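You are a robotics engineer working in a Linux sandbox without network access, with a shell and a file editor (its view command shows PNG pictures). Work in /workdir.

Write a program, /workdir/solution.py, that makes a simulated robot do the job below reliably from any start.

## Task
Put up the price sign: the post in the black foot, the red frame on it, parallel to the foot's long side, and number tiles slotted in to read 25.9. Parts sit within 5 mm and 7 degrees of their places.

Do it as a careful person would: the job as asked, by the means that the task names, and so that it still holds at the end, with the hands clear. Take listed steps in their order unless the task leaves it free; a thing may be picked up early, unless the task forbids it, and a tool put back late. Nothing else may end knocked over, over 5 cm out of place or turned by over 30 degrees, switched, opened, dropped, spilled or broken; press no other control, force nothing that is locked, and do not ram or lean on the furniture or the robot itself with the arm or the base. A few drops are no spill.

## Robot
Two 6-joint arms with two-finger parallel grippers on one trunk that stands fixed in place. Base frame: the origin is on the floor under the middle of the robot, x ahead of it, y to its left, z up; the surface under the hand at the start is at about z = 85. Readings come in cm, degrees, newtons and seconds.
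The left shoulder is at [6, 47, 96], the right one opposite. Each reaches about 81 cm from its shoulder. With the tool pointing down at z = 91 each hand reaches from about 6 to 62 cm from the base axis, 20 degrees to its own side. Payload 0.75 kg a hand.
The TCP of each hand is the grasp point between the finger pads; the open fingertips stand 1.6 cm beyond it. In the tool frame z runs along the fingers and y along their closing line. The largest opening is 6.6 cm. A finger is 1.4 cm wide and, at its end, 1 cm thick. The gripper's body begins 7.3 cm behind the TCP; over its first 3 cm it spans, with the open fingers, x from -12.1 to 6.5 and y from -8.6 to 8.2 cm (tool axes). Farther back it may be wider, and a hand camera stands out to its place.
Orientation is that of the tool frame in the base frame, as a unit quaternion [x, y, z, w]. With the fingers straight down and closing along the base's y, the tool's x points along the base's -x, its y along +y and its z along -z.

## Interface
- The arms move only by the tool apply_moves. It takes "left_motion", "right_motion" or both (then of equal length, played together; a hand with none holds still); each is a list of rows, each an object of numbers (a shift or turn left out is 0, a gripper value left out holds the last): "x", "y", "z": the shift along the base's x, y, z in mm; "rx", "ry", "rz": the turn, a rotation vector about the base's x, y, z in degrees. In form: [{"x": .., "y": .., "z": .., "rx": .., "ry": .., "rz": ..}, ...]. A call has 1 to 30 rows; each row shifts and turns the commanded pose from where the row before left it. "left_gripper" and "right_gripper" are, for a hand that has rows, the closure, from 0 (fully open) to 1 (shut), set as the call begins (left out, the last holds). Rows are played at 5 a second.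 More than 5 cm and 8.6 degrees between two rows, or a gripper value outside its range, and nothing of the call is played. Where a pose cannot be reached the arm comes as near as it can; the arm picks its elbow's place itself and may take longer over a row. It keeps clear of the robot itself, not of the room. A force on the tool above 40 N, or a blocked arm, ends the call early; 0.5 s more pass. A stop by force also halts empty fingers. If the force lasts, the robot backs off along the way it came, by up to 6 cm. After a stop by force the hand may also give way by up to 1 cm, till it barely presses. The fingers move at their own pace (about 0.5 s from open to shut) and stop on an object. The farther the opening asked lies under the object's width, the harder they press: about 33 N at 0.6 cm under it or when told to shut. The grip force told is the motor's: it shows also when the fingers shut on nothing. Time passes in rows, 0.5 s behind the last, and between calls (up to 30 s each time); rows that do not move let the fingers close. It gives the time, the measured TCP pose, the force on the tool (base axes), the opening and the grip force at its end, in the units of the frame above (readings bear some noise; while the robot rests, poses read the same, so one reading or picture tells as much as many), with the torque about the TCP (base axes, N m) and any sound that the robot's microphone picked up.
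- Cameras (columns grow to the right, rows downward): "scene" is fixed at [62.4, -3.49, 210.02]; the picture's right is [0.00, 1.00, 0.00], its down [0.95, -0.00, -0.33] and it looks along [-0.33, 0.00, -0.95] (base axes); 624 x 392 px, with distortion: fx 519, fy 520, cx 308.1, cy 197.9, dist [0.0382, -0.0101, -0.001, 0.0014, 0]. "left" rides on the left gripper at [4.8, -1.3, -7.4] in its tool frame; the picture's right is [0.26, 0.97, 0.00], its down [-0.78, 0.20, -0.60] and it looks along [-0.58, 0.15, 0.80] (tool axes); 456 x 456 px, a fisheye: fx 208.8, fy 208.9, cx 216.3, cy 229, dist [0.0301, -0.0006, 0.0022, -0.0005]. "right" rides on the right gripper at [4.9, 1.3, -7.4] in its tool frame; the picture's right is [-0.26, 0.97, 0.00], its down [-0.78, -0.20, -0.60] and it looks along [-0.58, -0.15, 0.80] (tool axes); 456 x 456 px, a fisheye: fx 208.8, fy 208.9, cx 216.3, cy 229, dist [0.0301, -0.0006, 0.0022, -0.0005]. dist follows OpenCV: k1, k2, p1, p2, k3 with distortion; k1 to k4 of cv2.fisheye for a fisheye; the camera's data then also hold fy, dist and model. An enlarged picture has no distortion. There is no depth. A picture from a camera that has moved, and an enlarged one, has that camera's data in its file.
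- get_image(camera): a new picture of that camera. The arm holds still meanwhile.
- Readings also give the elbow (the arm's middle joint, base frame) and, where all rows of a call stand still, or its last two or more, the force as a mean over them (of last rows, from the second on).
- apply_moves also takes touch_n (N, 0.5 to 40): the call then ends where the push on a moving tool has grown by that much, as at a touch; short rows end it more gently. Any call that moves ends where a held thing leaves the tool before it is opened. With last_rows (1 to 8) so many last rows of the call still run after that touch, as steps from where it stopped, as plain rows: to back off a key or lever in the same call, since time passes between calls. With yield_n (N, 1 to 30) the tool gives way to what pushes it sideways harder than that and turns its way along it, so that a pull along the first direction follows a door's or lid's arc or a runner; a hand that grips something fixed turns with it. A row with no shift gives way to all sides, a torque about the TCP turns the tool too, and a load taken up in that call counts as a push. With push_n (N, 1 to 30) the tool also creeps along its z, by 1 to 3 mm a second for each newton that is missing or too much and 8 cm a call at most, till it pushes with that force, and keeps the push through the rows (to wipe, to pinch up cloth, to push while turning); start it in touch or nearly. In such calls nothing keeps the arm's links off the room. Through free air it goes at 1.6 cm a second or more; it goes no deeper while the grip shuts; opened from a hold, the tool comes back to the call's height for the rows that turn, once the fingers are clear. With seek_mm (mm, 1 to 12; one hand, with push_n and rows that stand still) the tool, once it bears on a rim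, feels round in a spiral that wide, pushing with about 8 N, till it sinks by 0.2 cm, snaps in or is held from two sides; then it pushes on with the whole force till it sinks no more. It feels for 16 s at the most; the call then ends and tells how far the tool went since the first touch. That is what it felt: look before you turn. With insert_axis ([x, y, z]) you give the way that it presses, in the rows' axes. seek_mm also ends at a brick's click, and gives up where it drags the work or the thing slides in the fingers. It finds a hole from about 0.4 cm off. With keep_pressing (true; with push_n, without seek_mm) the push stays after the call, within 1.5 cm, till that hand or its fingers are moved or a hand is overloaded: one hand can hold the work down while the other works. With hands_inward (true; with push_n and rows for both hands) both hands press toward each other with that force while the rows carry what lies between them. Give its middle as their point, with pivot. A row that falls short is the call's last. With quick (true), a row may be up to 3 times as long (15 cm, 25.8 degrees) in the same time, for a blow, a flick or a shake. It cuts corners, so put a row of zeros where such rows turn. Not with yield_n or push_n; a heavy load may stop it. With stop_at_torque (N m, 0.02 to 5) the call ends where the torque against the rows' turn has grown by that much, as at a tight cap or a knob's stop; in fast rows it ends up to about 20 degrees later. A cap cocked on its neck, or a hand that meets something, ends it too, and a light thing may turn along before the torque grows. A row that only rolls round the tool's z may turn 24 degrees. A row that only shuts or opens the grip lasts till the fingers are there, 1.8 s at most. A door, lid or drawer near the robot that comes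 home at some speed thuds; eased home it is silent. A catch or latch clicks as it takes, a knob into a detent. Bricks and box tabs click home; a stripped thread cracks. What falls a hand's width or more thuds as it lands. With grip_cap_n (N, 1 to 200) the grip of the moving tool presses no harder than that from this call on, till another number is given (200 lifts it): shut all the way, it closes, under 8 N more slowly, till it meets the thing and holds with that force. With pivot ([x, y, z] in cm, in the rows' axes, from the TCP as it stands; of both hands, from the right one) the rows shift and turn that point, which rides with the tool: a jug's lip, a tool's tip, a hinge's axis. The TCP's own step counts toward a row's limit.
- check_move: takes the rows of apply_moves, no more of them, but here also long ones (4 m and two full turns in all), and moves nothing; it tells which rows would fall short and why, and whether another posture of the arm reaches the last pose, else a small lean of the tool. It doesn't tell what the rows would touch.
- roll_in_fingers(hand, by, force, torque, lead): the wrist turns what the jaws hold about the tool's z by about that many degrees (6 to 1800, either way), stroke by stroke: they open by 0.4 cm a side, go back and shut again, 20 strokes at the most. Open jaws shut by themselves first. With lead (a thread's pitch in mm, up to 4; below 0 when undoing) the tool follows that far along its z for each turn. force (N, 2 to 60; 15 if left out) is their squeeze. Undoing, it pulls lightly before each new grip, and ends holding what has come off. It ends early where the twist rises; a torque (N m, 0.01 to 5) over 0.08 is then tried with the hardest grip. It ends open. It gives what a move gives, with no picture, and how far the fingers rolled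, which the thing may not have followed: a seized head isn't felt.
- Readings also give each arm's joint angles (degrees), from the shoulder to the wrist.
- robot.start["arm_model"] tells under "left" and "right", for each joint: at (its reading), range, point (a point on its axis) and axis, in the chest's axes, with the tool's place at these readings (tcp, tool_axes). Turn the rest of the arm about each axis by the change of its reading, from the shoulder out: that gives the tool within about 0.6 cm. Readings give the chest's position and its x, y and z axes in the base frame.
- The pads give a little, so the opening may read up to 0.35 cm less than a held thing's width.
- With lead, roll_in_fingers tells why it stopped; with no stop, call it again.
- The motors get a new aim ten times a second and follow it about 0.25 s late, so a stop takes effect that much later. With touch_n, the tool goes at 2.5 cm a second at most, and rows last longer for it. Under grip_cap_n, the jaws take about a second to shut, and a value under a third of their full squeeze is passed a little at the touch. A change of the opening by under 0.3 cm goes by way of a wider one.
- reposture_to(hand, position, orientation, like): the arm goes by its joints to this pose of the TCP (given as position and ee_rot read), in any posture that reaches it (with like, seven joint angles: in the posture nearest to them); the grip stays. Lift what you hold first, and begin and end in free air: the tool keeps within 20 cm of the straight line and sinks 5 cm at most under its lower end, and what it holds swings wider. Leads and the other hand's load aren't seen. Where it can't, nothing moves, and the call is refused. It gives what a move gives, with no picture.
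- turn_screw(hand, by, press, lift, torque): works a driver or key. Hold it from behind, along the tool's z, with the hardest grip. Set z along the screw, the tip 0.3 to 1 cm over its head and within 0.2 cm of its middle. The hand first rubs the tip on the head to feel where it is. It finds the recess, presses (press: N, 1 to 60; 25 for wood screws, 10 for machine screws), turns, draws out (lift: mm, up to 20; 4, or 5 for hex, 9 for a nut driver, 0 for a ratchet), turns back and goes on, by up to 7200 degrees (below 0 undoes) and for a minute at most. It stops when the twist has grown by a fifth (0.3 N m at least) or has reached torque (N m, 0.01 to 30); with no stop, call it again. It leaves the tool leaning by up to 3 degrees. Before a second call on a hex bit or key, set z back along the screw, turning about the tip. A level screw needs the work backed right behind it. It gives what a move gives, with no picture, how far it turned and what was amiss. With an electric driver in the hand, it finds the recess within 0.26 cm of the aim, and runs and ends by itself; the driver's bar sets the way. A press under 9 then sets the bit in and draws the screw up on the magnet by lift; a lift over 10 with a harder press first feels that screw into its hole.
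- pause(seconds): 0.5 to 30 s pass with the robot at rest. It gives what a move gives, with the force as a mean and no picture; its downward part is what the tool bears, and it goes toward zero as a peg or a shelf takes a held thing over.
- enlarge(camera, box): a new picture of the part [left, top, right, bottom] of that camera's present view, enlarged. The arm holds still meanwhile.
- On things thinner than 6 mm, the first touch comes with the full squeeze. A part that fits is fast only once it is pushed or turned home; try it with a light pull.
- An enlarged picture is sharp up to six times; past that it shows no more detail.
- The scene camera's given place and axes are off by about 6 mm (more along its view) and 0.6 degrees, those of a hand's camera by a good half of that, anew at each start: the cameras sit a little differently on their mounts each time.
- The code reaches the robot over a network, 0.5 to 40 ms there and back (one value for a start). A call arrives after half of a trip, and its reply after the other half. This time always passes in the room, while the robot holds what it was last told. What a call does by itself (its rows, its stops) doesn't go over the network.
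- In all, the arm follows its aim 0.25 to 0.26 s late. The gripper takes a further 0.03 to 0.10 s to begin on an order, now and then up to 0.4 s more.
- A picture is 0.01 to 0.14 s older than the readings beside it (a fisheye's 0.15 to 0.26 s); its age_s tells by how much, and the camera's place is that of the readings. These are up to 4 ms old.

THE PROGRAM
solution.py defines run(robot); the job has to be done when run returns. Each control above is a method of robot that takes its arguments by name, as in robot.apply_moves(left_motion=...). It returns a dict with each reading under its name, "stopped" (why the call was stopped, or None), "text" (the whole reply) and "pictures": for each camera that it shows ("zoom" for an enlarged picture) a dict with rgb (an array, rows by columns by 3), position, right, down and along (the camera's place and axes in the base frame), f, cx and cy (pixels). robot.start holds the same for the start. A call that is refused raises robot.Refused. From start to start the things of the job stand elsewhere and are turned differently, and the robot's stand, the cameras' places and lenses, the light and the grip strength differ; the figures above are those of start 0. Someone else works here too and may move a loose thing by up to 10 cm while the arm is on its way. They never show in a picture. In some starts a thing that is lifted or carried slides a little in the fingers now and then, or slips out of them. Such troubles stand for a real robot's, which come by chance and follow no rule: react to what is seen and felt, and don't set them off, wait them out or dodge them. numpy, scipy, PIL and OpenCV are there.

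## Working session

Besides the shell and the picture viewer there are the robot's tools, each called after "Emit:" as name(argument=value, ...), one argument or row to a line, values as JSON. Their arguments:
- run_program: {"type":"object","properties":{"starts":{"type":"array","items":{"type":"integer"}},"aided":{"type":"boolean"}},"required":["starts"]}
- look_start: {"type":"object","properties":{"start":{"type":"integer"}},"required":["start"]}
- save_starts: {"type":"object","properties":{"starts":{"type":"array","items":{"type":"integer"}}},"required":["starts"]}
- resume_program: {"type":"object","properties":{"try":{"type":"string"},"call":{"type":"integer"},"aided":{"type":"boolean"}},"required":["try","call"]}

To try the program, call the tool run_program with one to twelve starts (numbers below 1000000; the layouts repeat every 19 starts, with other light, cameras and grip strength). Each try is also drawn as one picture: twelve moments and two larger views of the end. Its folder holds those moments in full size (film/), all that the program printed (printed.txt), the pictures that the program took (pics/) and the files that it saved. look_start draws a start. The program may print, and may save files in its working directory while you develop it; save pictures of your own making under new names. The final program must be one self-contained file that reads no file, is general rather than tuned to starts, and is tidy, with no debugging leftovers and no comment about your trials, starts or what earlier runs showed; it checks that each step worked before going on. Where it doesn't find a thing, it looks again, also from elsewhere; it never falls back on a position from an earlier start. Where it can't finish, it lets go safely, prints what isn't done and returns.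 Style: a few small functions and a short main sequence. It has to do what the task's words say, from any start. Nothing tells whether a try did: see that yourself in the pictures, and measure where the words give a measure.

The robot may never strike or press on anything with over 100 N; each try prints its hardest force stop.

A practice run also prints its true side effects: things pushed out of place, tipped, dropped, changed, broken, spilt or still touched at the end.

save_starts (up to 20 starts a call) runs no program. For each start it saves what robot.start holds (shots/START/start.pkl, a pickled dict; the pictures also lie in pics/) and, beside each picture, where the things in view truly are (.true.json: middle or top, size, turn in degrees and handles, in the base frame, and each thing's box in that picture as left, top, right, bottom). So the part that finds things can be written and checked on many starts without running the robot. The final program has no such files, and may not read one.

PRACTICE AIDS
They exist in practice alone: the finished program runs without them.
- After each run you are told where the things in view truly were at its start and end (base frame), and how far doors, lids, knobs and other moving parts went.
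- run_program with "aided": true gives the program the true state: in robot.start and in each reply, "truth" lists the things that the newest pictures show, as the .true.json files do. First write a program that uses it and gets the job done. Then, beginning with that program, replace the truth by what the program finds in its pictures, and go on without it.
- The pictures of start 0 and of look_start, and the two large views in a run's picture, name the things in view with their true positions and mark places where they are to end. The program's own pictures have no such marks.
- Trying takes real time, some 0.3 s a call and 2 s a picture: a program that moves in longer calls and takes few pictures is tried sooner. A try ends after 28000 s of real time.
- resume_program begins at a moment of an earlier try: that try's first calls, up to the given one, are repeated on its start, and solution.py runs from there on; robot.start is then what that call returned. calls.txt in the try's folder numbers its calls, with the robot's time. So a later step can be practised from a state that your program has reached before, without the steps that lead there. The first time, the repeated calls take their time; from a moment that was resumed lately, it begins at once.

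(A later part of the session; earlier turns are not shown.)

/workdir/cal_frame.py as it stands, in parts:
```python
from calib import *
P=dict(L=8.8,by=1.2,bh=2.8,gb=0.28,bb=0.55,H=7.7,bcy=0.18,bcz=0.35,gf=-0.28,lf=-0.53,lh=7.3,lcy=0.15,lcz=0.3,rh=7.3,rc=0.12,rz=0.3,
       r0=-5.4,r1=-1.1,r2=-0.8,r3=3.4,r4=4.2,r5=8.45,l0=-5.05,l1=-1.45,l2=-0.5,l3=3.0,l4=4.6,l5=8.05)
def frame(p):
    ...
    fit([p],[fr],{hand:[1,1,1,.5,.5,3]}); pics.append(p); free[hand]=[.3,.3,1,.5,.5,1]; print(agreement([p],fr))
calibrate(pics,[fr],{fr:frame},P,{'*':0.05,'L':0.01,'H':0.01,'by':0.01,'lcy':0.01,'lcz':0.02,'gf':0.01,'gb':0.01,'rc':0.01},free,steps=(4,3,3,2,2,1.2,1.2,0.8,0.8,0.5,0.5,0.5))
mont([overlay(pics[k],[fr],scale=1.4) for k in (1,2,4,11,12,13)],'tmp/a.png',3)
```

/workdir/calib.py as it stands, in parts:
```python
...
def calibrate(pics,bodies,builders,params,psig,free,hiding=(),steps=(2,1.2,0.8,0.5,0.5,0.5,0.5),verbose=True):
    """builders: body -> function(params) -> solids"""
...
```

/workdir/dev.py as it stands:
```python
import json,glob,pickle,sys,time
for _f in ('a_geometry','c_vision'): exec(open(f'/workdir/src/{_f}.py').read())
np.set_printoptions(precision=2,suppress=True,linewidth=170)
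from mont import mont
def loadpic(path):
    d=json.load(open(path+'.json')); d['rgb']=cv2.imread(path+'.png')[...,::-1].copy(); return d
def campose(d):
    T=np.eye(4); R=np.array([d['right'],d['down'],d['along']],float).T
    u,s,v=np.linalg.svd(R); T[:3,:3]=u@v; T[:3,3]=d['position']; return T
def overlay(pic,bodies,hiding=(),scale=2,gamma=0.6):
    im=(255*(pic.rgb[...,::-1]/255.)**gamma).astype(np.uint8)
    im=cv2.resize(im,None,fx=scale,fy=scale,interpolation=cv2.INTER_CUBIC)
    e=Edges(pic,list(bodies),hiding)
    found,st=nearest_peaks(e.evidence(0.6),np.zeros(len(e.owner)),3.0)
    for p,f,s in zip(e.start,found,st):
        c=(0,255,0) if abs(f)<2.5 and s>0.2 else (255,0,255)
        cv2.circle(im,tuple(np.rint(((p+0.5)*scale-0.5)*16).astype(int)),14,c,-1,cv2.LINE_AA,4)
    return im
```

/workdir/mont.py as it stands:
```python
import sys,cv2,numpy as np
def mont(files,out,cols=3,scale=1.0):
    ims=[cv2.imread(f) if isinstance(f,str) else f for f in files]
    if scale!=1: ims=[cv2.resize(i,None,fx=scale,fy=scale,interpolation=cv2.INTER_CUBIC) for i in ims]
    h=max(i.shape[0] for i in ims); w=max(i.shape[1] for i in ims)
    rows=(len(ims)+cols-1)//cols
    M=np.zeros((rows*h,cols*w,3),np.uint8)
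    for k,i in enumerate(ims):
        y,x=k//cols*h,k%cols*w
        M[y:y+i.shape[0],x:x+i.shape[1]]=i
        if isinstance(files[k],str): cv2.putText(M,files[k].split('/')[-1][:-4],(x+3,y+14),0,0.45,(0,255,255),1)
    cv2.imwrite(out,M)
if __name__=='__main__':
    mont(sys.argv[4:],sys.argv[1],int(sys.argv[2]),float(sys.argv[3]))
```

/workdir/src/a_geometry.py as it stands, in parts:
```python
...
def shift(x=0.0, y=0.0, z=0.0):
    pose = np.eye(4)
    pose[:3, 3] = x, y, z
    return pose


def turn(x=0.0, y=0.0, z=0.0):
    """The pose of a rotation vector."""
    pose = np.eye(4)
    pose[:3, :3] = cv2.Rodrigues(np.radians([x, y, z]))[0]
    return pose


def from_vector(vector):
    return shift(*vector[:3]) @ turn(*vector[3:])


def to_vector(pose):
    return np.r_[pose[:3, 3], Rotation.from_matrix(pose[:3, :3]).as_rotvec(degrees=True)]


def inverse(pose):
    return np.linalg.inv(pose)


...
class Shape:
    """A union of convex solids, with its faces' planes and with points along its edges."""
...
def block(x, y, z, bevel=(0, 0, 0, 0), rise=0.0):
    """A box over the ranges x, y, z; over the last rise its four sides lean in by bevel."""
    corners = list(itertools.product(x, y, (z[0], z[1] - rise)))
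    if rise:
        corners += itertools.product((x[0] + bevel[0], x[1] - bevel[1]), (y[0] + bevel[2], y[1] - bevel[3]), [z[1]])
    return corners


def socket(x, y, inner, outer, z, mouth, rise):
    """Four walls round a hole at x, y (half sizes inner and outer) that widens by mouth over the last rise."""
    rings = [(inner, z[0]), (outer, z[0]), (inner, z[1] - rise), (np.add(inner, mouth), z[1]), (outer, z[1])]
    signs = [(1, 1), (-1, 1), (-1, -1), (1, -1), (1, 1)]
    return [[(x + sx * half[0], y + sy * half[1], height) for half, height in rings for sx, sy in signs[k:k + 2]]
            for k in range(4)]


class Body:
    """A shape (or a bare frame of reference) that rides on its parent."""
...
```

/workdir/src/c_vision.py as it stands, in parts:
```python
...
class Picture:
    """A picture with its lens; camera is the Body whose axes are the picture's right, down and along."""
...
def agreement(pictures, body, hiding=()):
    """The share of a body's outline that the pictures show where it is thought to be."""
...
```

View /workdir/tmp/a.png

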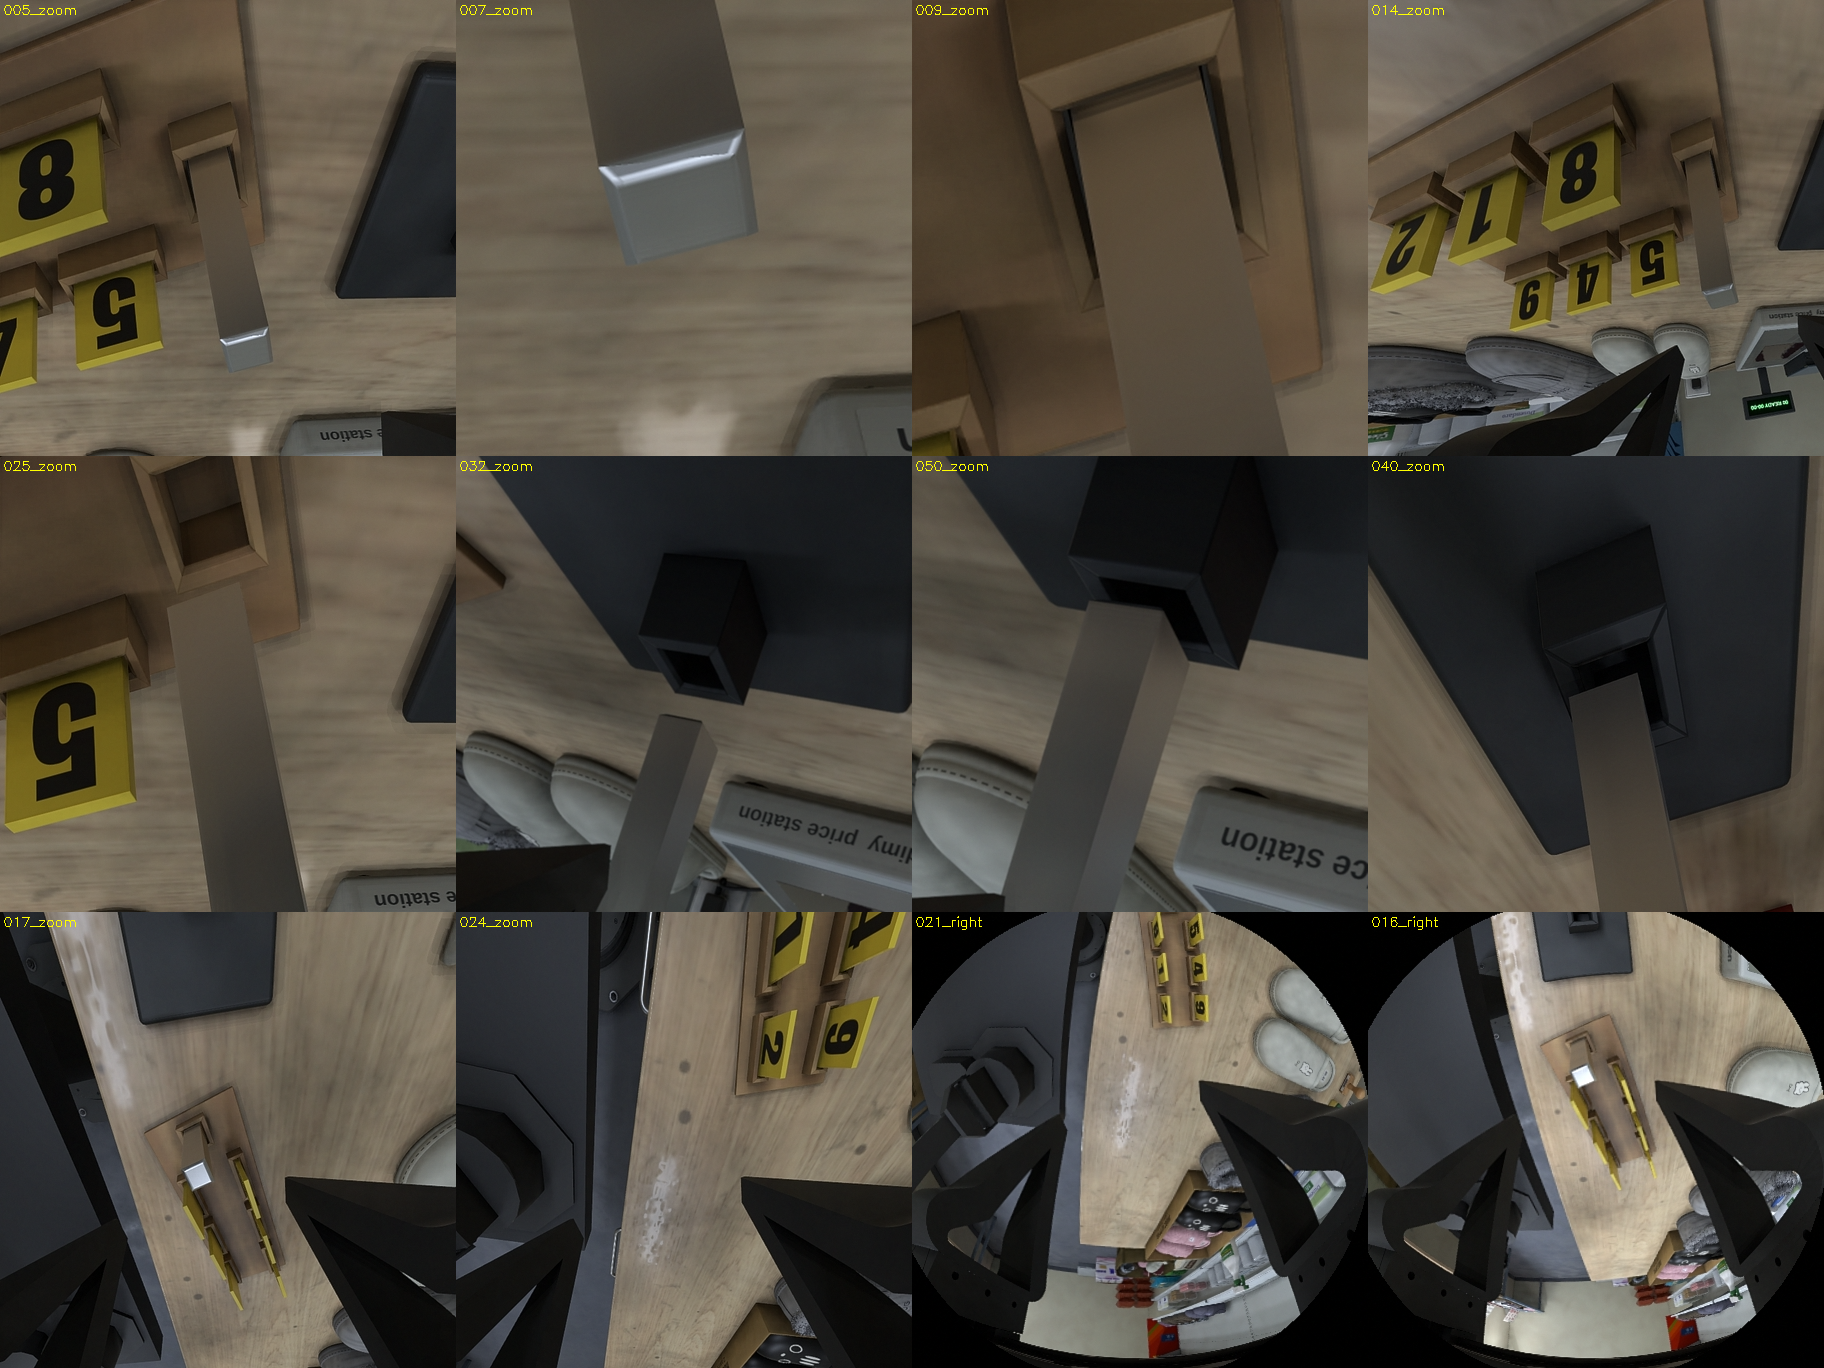

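View /workdir/tmp/b.png

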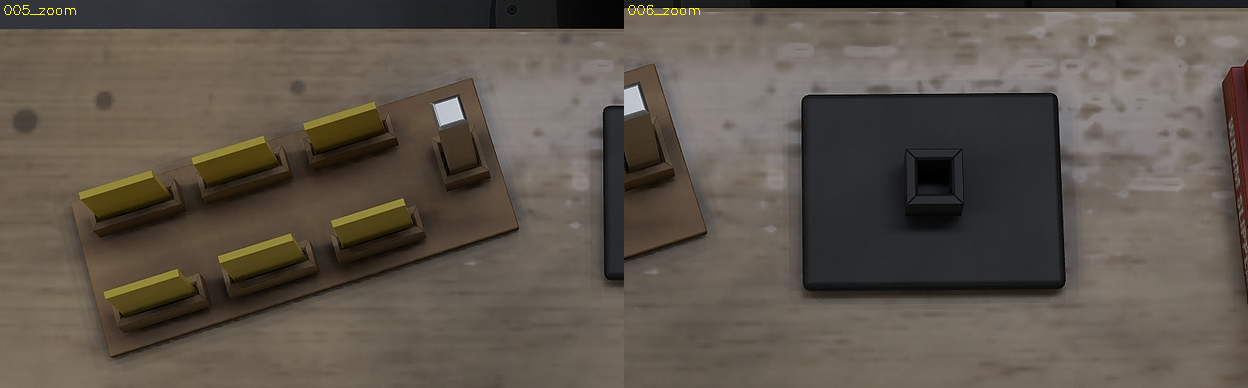

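```bash
cd /workdir && cat > cal_rest.py <<'EOF'
from calib import *
P=dict(fx=6.5,fy=5.0,fh=1.2,fb=0.1,ci=0.86,co=1.36,cm=0.45,cr=0.45,ch=3.8,
       hx=11.8,hy=4.6,hh=0.6,sh=2.4,ti=2.12,tj=0.3,tw=0.45,tm=0.4,tr=0.4,pi=0.9,pw=0.45,px=-9.85,pb=0.15,pr=0.2)
def foot(p):
    return [block((-p['fx'],p['fx']),(-p['fy'],p['fy']),(0,p['fh']),(p['fb'],)*4,0.15)]+socket(0,0,(p['ci'],)*2,(p['co'],)*2,(p['fh'],p['ch']),p['cm'],p['cr'])
TP=[(x,y) for y in (-2.8,2.8) for x in (-4.3,1.9,8.1)]
def holder(p):
    s=[block((-p['hx'],p['hx']),(-p['hy'],p['hy']),(0,p['hh']))]
    for x,y in TP: s+=socket(x,y,(p['ti'],p['tj']),(p['ti']+p['tw'],p['tj']+p['tw']),(p['hh'],p['sh']),p['tm'],p['tr'])
    s+=socket(p['px'],0,(p['pi'],)*2,(p['pi']+p['pw'],)*2,(p['hh'],p['sh']),p['tm'],p['tr'])
    return s
def post(p): return [block((-.8,.8),(-.8,.8),(0,11),(p['pb'],)*4,p['pr'])]
ft=Body('foot',Shape(foot(P),(-1/3,)*3),None,shift(33.4,2.4,85)@turn(z=90))
ho=Body('holder',Shape(holder(P),(0,0,0)),None,shift(34.7,-21.5,85)@turn(z=-72))
po=Body('post',Shape(post(P),(0,0,0)),ho,shift(-9.85,0,0.6))
TS=Shape([block((-2,2),(-.2,.2),(0,6.6))],(0,1,-1))
tiles=[Body('t',TS,ho,shift(x,y,0.6)) for x,y in TP]
allb=[ft,ho,po]+tiles
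D='runs/005_start0/pics/';E='runs/002_start0/pics/'
pics=[];free={ho:[.1,.1,0,0,0,.5],po:[.1,.1,0,1,1,2]}
for t in tiles: free[t]=[.1,.1,0,1,1,1]
for g,bs in (([D+'005',D+'007',D+'009'],allb),([D+'014'],allb),([D+'032'],[ft]),([D+'050'],[ft]),([D+'040'],[ft]),([E+'017'],allb),([E+'024'],allb)):
    ds=[loadpic(n+'_zoom') for n in g]
    hand=Body('h',None,None,campose(ds[0])@shift(z=10)); ps=[Picture(d,Body('c',None,hand,inverse(hand.pose)@campose(d))) for d in ds]
    if '032' in g[0] or '050' in g[0]: hand.pose=hand.pose@from_vector([0.4,0.4,0,1,5,-7])
    else: hand.pose=hand.pose@from_vector([-0.5,0,0,2,3,-1])
    t=time.time(); fit(ps[:1],bs,{hand:[1,1,1,3,3,3]});fit(ps[:1],bs,{hand:[.5,.5,.5,1,1,1]}); fit(ps,bs,{hand:[.2,.2,.3,1,1,1]})
    c=inverse(campose(ds[0])@shift(z=10))@hand.pose
    print(g,to_vector(c),[round(agreement([p],ft),2) for p in ps],time.time()-t)
    for p in ps: p.bodies=bs
    pics+=ps; free[hand]=[.3,.3,.3,1,1,1]
ds=[loadpic(E+n+'_zoom') for n in ('005','006')]
hand=Body('h',None,None,campose(ds[0])@shift(z=120)); ps=[Picture(d,Body('c',None,hand,shift(z=-120))) for d in ds]
fit(ps,allb,{hand:[1,1,1,.5,.5,2]}); pics+=ps; free[hand]=[.3,.3,1,.5,.5,1]
calibrate(pics,allb,{ft:foot,ho:holder,po:post},P,{'*':0.05,'ch':0.01,'sh':0.01},free,steps=(4,3,2,2,1.2,1.2,0.8,0.8,0.5,0.5))
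for b in [ho,po]+tiles: print(to_vector(b.pose))
mont([overlay(pics[k],getattr(pics[k],'bodies',allb),scale=1.2) for k in (0,2,3,4,5,6,7,9,10)],'tmp/a.png',3)
EOF
python3 cal_rest.py
```

```text
['runs/005_start0/pics/005', 'runs/005_start0/pics/007', 'runs/005_start0/pics/009'] [ 0.14  0.81  0.2  -2.79  0.76 -0.63] [np.float64(0.95), 0.0, 0.0] 2.041234016418457
['runs/005_start0/pics/014'] [ 0.32 -0.    0.46 -0.27  1.06 -0.79] [np.float64(0.65)] 1.6317579746246338
['runs/005_start0/pics/032'] [ 1.24  0.58  0.21  0.37  5.38 -7.31] [np.float64(0.6)] 0.6748318672180176
['runs/005_start0/pics/050'] [ 0.85  0.31  0.45 -0.36  5.36 -7.05] [np.float64(0.66)] 0.8477590084075928
['runs/005_start0/pics/040'] [ 1.15 -0.66  0.09 -1.25 -1.9  -6.88] [np.float64(0.77)] 0.8791780471801758
['runs/002_start0/pics/017'] [ 0.05  0.26 -0.06 -0.32  0.95  0.41] [np.float64(0.77)] 1.1673078536987305
['runs/002_start0/pics/024'] [ 0.6   0.58  0.34  0.09  0.84 -0.28] [0.0] 1.0506978034973145
step 4 n 9114 inl 0.27 rms 2.01
step 3 n 8530 inl 0.34 rms 1.49
step 2 n 8066 inl 0.47 rms 0.96
step 2 n 7959 inl 0.50 rms 0.93
step 1.2 n 7943 inl 0.62 rms 0.55
step 1.2 n 8416 inl 0.62 rms 0.54
step 0.8 n 7748 inl 0.74 rms 0.39
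step 0.8 n 8574 inl 0.73 rms 0.37
step 0.5 n 8480 inl 0.78 rms 0.25
step 0.5 n 8827 inl 0.78 rms 0.25
fx=6.491(0.005), fy=4.999(0.005), fh=0.995(0.011), fb=0.019(0.004), ci=0.922(0.005), co=1.354(0.003), cm=0.432(0.006), cr=0.482(0.009), ch=3.799(0.009), hx=11.905(0.008), hy=4.579(0.004), hh=0.600(0.010), sh=2.403(0.007), ti=1.967(0.008), tj=0.225(0.007), tw=0.536(0.008), tm=0.163(0.007), tr=0.363(0.024), pi=0.848(0.006), pw=0.531(0.008), px=-9.905(0.007), pb=0.149(0.009), pr=0.146(0.018)
[ 34.54 -21.54  85.     0.     0.   -72.54]
[-9.88  0.14  0.6   0.44 -0.01  0.78]
[-4.28 -2.73  0.6   0.5  -0.1   0.21]
[ 1.9  -2.77  0.6   0.15  0.17  0.32]
[ 8.09 -2.79  0.6  -0.    0.19  0.2 ]
[-4.35  2.8   0.6  -0.15  0.4  -0.03]
[ 1.89  2.78  0.6  -0.16  0.29  0.53]
[8.07 2.81 0.6  0.   0.25 0.33]
```

View /workdir/tmp/a.png

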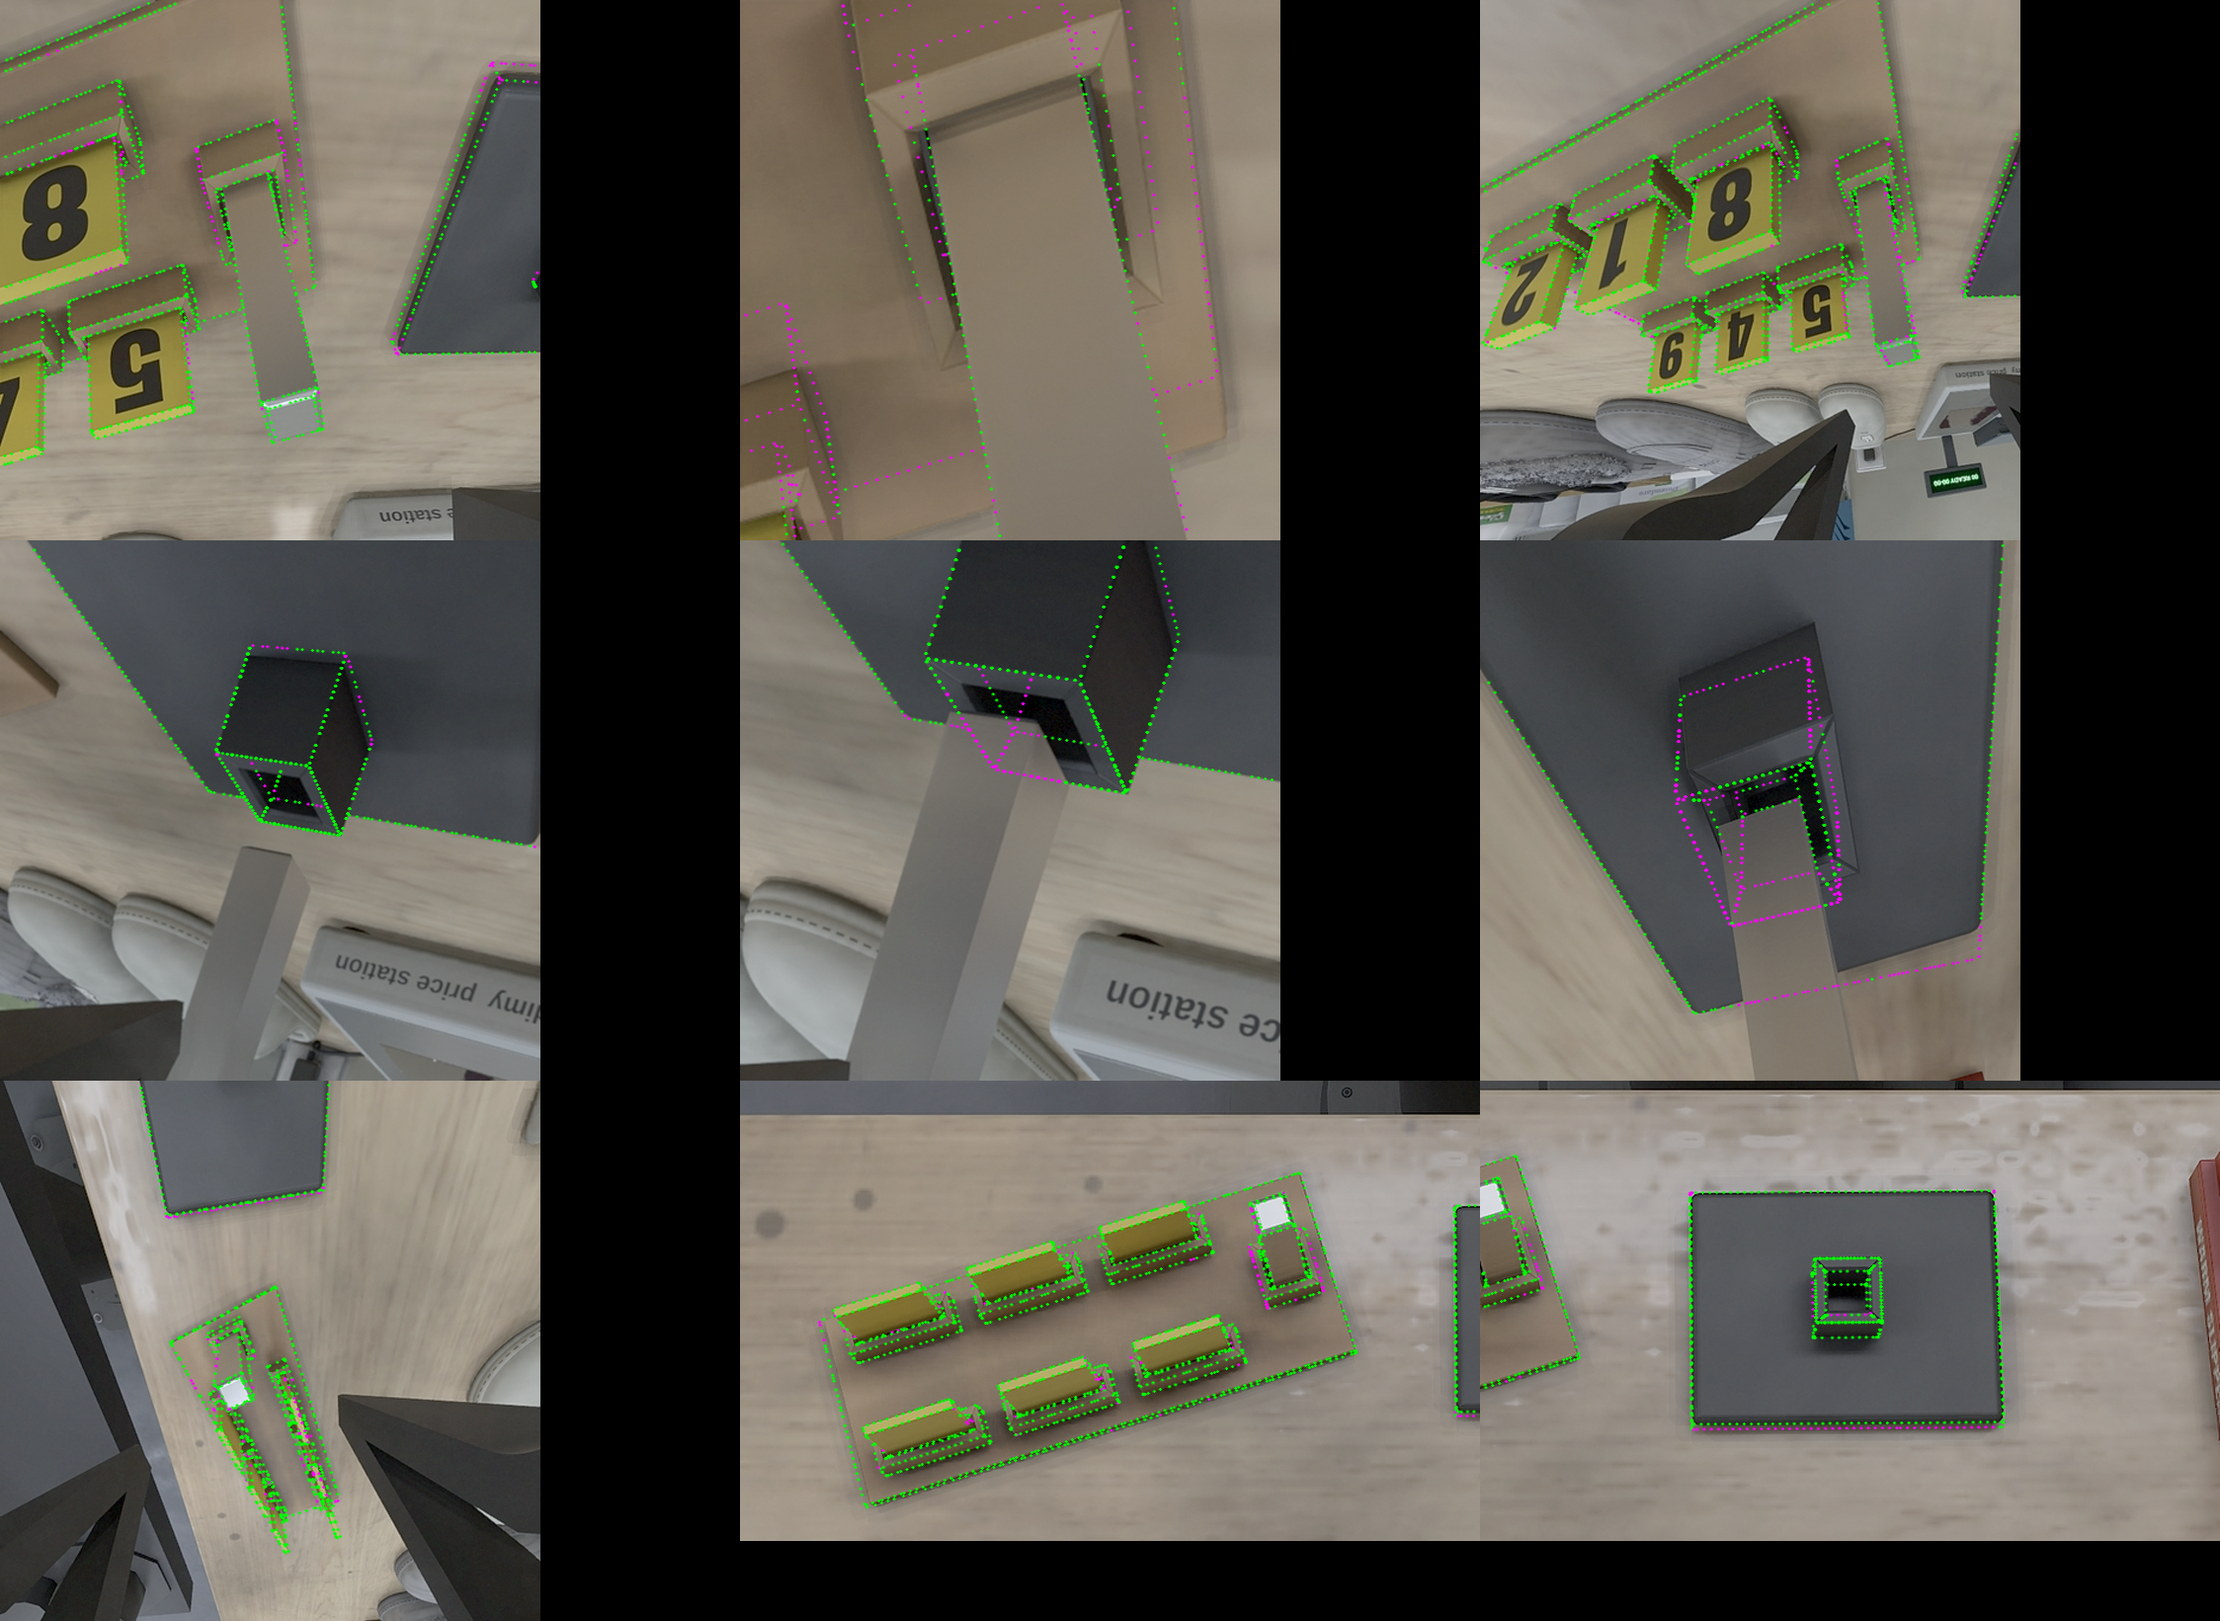

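```bash
cd /workdir && D=runs/005_start0/pics; for n in 004_right 005_zoom 007_zoom 009_zoom; do cat $D/$n.json | tr -d ' \n'; echo; done; cat > tmp/t.py <<'EOF'
import sys; sys.path.insert(0,'/workdir')
from dev import *
D='runs/005_start0/pics/'
a=loadpic(D+'005_zoom');out=[]
for n in ('009','007'):
    b=loadpic(D+n+'_zoom')
    K=lambda d:np.array([[d['f'],0,d['cx']],[0,d.get('fy',d['f']),d['cy']],[0,0,1]])
    H=K(b)@campose(b)[:3,:3].T@campose(a)[:3,:3]@np.linalg.inv(K(a))
    w=cv2.warpPerspective(a['rgb'],H,(456,456),flags=cv2.INTER_CUBIC)
    out+=[w[...,::-1],b['rgb'][...,::-1],((w.astype(int)+b['rgb'])//2).astype(np.uint8)[...,::-1]]
mont(out,'tmp/a.png',3)
EOF
python3 tmp/t.py
```

```text
{"position":[19.86,-15.85,107.46],"right":[-0.0905,0.9851,0.1463],"down":[0.4006,-0.0985,0.911],"along":[0.9118,0.141,-0.3858],"f":208.8,"cx":216.3,"cy":229.0,"fy":208.9,"dist":[0.0301,-0.0006,0.0022,-0.0005],"model":"fisheye","age_s":0.234}
{"position":[19.85,-15.84,107.44],"right":[-0.0905,0.9851,0.1465],"down":[0.4013,-0.0986,0.9107],"along":[0.9115,0.1412,-0.3864],"f":442.2,"cx":222.4,"cy":548.0,"age_s":0.231}
{"position":[19.85,-15.83,107.44],"right":[-0.0904,0.9851,0.1469],"down":[0.4018,-0.0989,0.9104],"along":[0.9112,0.1413,-0.3869],"f":1316.5,"cx":145.3,"cy":743.7,"age_s":0.204}
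{"position":[19.84,-15.83,107.43],"right":[-0.0904,0.985,0.1471],"down":[0.4022,-0.099,0.9102],"along":[0.9111,0.1414,-0.3872],"f":1450.2,"cx":264.5,"cy":1318.1,"age_s":0.211}
```

View /workdir/tmp/a.png

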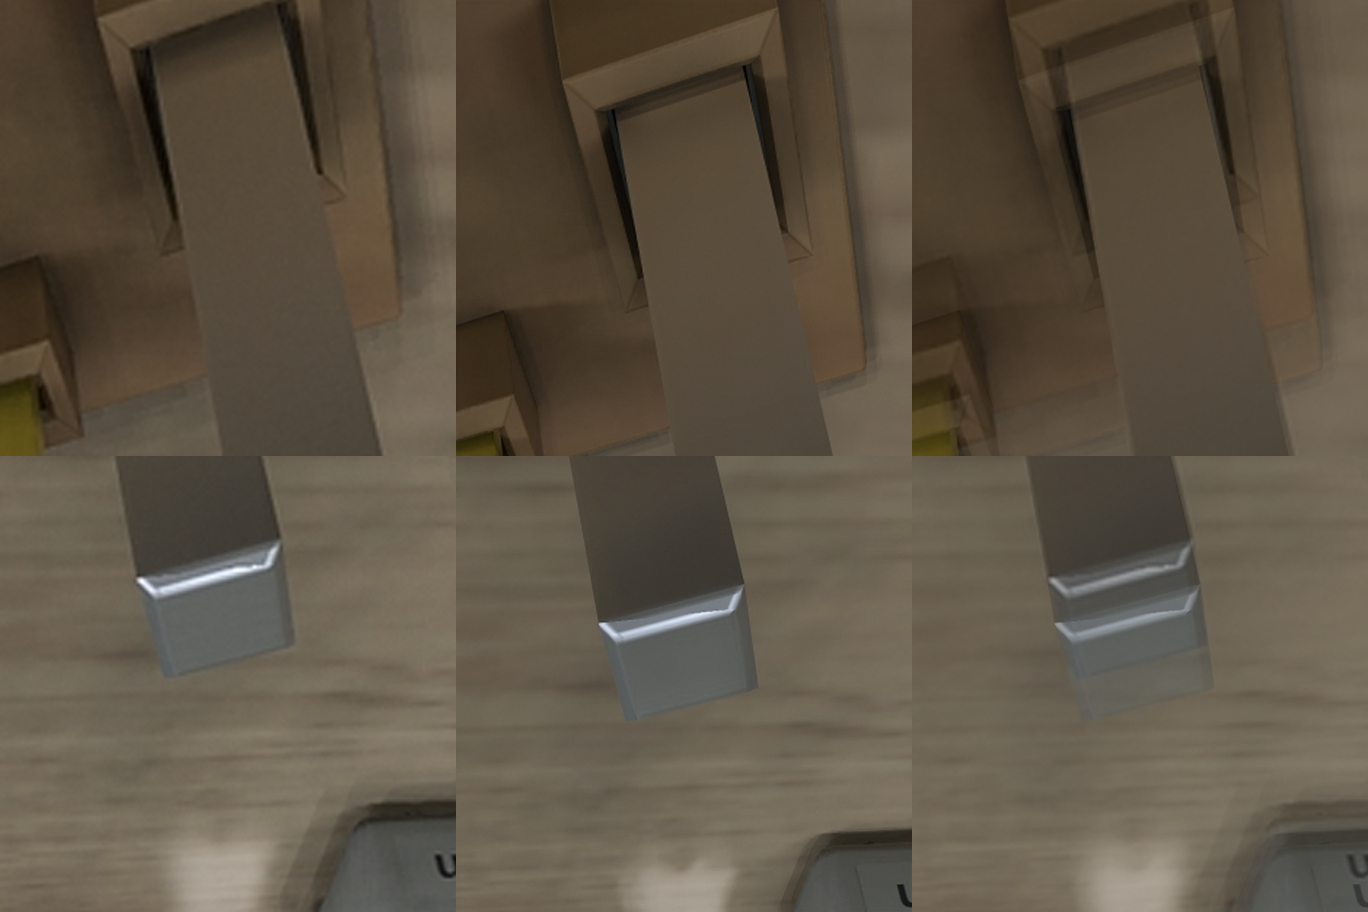

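```bash
cd /workdir && head -14 runs/005_start0/calls.txt | cut -c1-220; cat > tmp/t.py <<'EOF'
import sys; sys.path.insert(0,'/workdir')
from dev import *
import pickle
log=pickle.load(open('runs/006_start0/log.pkl','rb'))
for e in log[:4]+log[57:61]:
    print(e['tag'],e['t'],np.array(e['p'])-e['cp'],e['q'])
EOF
python3 tmp/t.py; head -30 runs/004_start0/calls.txt | cut -c1-160
```

```text
1 2.2 s apply_moves
2 3.9 s apply_moves
3 4.8 s apply_moves
4 4.8 s get_image
5 4.8 s enlarge
6 4.8 s get_image
7 4.9 s enlarge
8 4.9 s get_image
9 4.9 s enlarge
10 5.8 s apply_moves
11 6.5 s apply_moves
12 6.5 s get_image
13 6.6 s enlarge
14 7.5 s apply_moves
big 3.2 [-0.27 -0.21  0.25] [15.4, -3.1, 0.0, 106.1, 41.4, 72.0, -86.2]
wait 3.9 [-0.3  -0.16  0.23] [15.4, -3.0, 0.0, 106.1, 41.6, 72.1, -86.3]
wait 5.4 [-0.29 -0.16  0.24] [15.4, -2.9, 0.0, 106.1, 41.6, 72.1, -86.3]
rand 6.5 [-0.33 -0.13  0.12] [15.4, -2.9, 0.0, 106.0, 41.6, 72.2, -86.3]
big 57.7 [-0.14 -0.58 -0.3 ] [46.4, 9.8, 0.0, 85.1, 31.9, 51.8, -46.8]
wait 58.4 [-0.03 -0.51 -0.19] [46.4, 9.9, 0.0, 84.8, 31.7, 51.8, -46.6]
wait 59.9 [-0.02 -0.49 -0.17] [46.4, 9.9, 0.0, 84.7, 31.7, 51.8, -46.6]
rand 61.0 [ 0.2  -0.41 -0.  ] [46.7, 9.9, 0.0, 84.7, 30.8, 50.9, -45.4]
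1 2.2 s apply_moves
2 3.7 s apply_moves
3 6.6 s apply_moves
4 8.7 s apply_moves
5 8.7 s get_image
6 8.8 s enlarge
7 8.8 s get_image
8 8.8 s enlarge
9 8.8 s get_image
10 8.8 s enlarge
11 11.4 s apply_moves
12 13.9 s apply_moves
13 16.8 s apply_moves
14 16.8 s get_image
15 16.8 s enlarge
16 16.9 s get_image
17 16.9 s enlarge
18 16.9 s get_image
19 16.9 s enlarge
20 16.9 s get_image
21 16.9 s enlarge
22 18.3 s apply_moves
23 18.3 s get_image
24 18.3 s enlarge
25 18.3 s get_image
26 18.4 s enlarge
27 18.4 s get_image
28 18.4 s enlarge
29 18.4 s get_image
30 18.4 s enlarge
```

```bash
cd /workdir && python3 - <<'EOF'
s=open('cal_frame.py').read()
s=s.replace("""    pics+=ps; free[hand]=[.3,.3,.3,1,1,1]""","""    free[hand]=[.3,.3,.3,1,1,1]
    for p in ps:
        fit([p],[fr],{p.camera:[.1,.1,.1,1,1,.5]}); free[p.camera]=[.1,.1,.1,.5,.5,.5]; print('   ',agreement([p],fr))
    pics+=ps""")
s=s.replace("r0=-5.4,r1=-1.1,r2=-0.8,r3=3.4,r4=4.2,r5=8.45,l0=-5.05,l1=-1.45,l2=-0.5,l3=3.0,l4=4.6,l5=8.05","r0=-5.35,r1=-1.07,r2=-0.86,r3=3.4,r4=4.2,r5=8.48,l0=-5.0,l1=-1.45,l2=-0.52,l3=3.0,l4=4.58,l5=8.05")
s=s.replace("bh=2.8,","bh=2.9,").replace("bb=0.55","bb=0.52").replace("bcy=0.18,bcz=0.35","bcy=0.2,bcz=0.3").replace("lf=-0.53,lh=7.3","lf=-0.5,lh=7.4").replace("rh=7.3","rh=7.4")
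s=s.replace("steps=(4,3,3,2,2,","steps=(2,2,")
open('cal_frame.py','w').write(s)
EOF
python3 cal_frame.py | tail -22
```

```text
['036'] [ 0.1   0.67 -0.12  3.54  4.84 -7.19] [np.float64(0.95)] 0.36811137199401855
    0.9463087248322147
['040'] [ 0.78  0.83 -0.13  0.86  6.78 -7.45] [np.float64(0.88)] 1.0865859985351562
    0.8778280542986425
['045'] [ 0.34  0.2   0.08  0.65  5.94 -6.54] [np.float64(0.83)] 0.980698823928833
    0.8358974358974359
['017', '019', '021', '023'] [ 0.25 -0.08 -0.95  1.    4.57 -8.4 ] [np.float64(0.89), np.float64(0.82), np.float64(0.38), np.float64(0.36)] 1.0827875137329102
    0.9342105263157895
    0.8896103896103896
    1.0
    0.8235294117647058
0.8019323671497585
step 2 n 8319 inl 0.53 rms 0.87
step 2 n 9729 inl 0.58 rms 0.78
step 1.2 n 9746 inl 0.65 rms 0.48
step 1.2 n 9703 inl 0.64 rms 0.48
step 0.8 n 9707 inl 0.72 rms 0.37
step 0.8 n 9809 inl 0.74 rms 0.36
step 0.5 n 9880 inl 0.79 rms 0.24
step 0.5 n 9761 inl 0.79 rms 0.24
step 0.5 n 9737 inl 0.79 rms 0.24
L=8.802(0.008), by=1.195(0.002), bh=2.964(0.008), gb=0.262(0.003), bb=0.464(0.004), H=7.698(0.008), bcy=0.202(0.002), bcz=0.300(0.003), gf=-0.336(0.003), lf=-0.502(0.003), lh=7.435(0.009), lcy=0.157(0.003), lcz=0.303(0.017), rh=7.353(0.010), rc=0.125(0.005), rz=0.364(0.017), r0=-5.350(0.010), r1=-1.090(0.011), r2=-0.886(0.009), r3=3.404(0.012), r4=4.199(0.012), r5=8.451(0.011), l0=-5.030(0.009), l1=-1.520(0.008), l2=-0.587(0.007), l3=2.840(0.007), l4=4.520(0.007), l5=7.971(0.008)
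```

View /workdir/tmp/a.png

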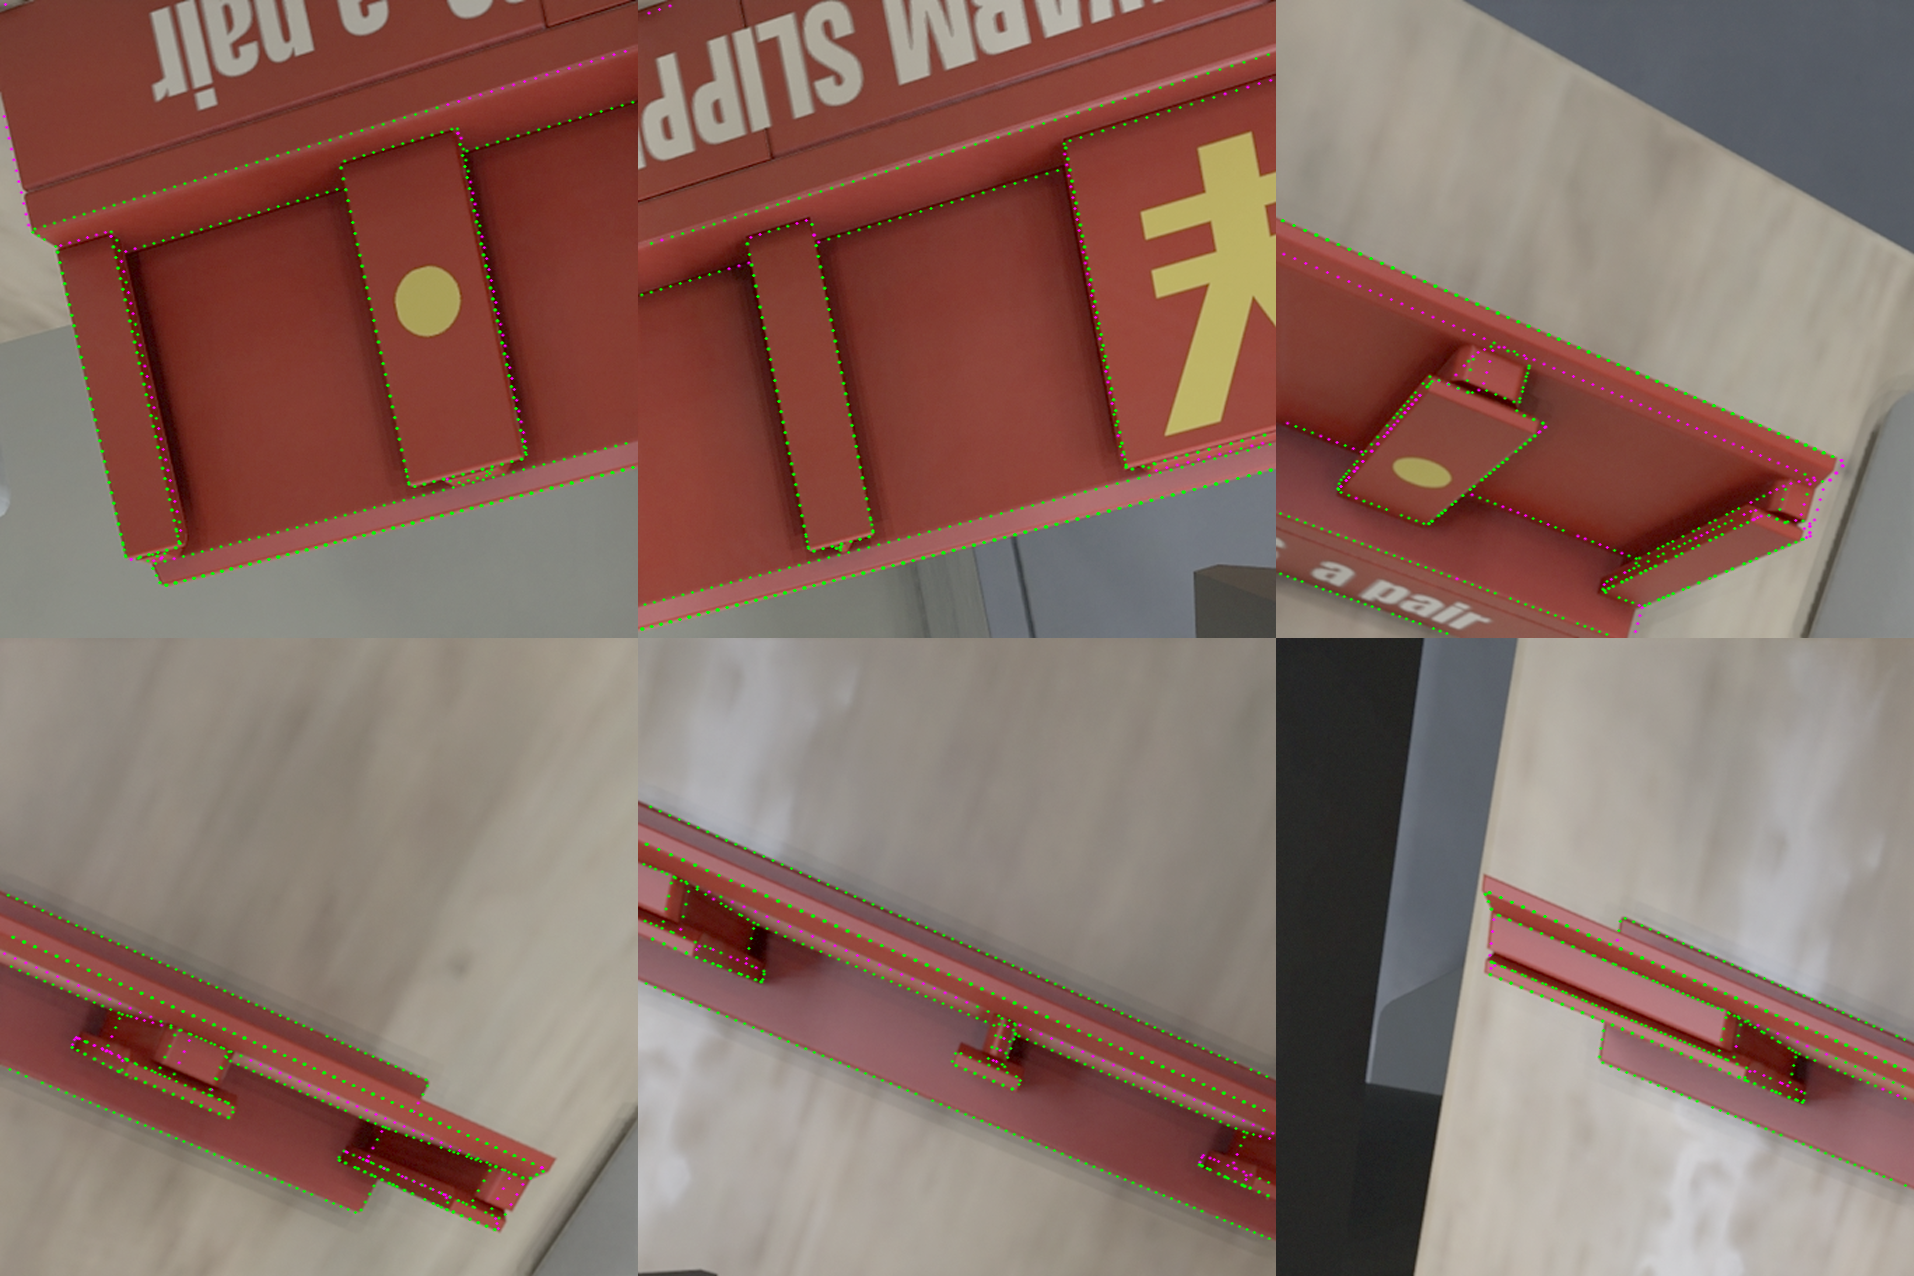

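```bash
cd /workdir && python3 - <<'EOF'
s=open('cal_frame.py').read()
a=s.index("P=dict"); b=s.index("RED=")
s=s[:a]+'''P=dict(L=8.8,by=1.2,bh=3.0,gb=0.3,bb=0.5,H=7.7,bcy=0.19,bcz=0.3,gf=-0.3,lf=-0.5,lh=7.4,lcy=0.18,lcz=0.3,rh=7.4,rc=0.12,rz=0.3,
       c0=-3.27,c1=1.14,c2=6.25,hw=2.09,ww=1.73)
def frame(p):
    L=p['L']; s=[block((-L,L),(-p['by'],p['by']),(0,p['bh'])),block((-L,L),(p['gb'],p['bb']),(p['bh'],p['H']),(0,0,p['bcy'],0),p['bcz'])]
    r=[-L]+[p['c%d'%k]+e*p['hw'] for k in range(3) for e in (-1,1)]+[L]; l=[-L]+[p['c%d'%k]+e*p['ww'] for k in range(3) for e in (-1,1)]+[L]
    for k in range(4):
        s.append(block(r[2*k:2*k+2],(p['gf'],p['gb']),(p['bh'],p['rh']),(p['rc']*(k>0)*(0.7 if k==1 else 1),p['rc']*(k<3)*(0.7 if k==1 else 1),0,0),p['rz']))
        s.append(block(l[2*k:2*k+2],(p['lf'],p['gf']),(p['bh'],p['lh']),(0,0,0,p['lcy']),p['lcz']))
    return s
'''+s[b:]
s=s.replace("'rc':0.01","'rc':0.03").replace("scale=1.4) for k in (1,2,4,11,12,13)]","scale=3)[y:y+500,x:x+600] for k,x,y in ((4,250,550),(4,768,600),(11,100,750),(11,700,850),(12,500,650),(13,500,700))]")
open('cal_frame.py','w').write(s)
EOF
python3 cal_frame.py | tail -3
```

```text
step 0.5 n 11537 inl 0.78 rms 0.23
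step 0.5 n 11534 inl 0.78 rms 0.23
L=8.806(0.008), by=1.178(0.002), bh=3.013(0.007), gb=0.294(0.003), bb=0.429(0.003), H=7.696(0.008), bcy=0.135(0.002), bcz=0.309(0.003), gf=-0.365(0.003), lf=-0.513(0.003), lh=7.419(0.008), lcy=0.148(0.002), lcz=0.320(0.015), rh=7.351(0.009), rc=0.030(0.007), rz=0.302(0.047), c0=-3.317(0.007), c1=1.077(0.005), c2=6.231(0.007), hw=2.155(0.005), ww=1.736(0.002)
```

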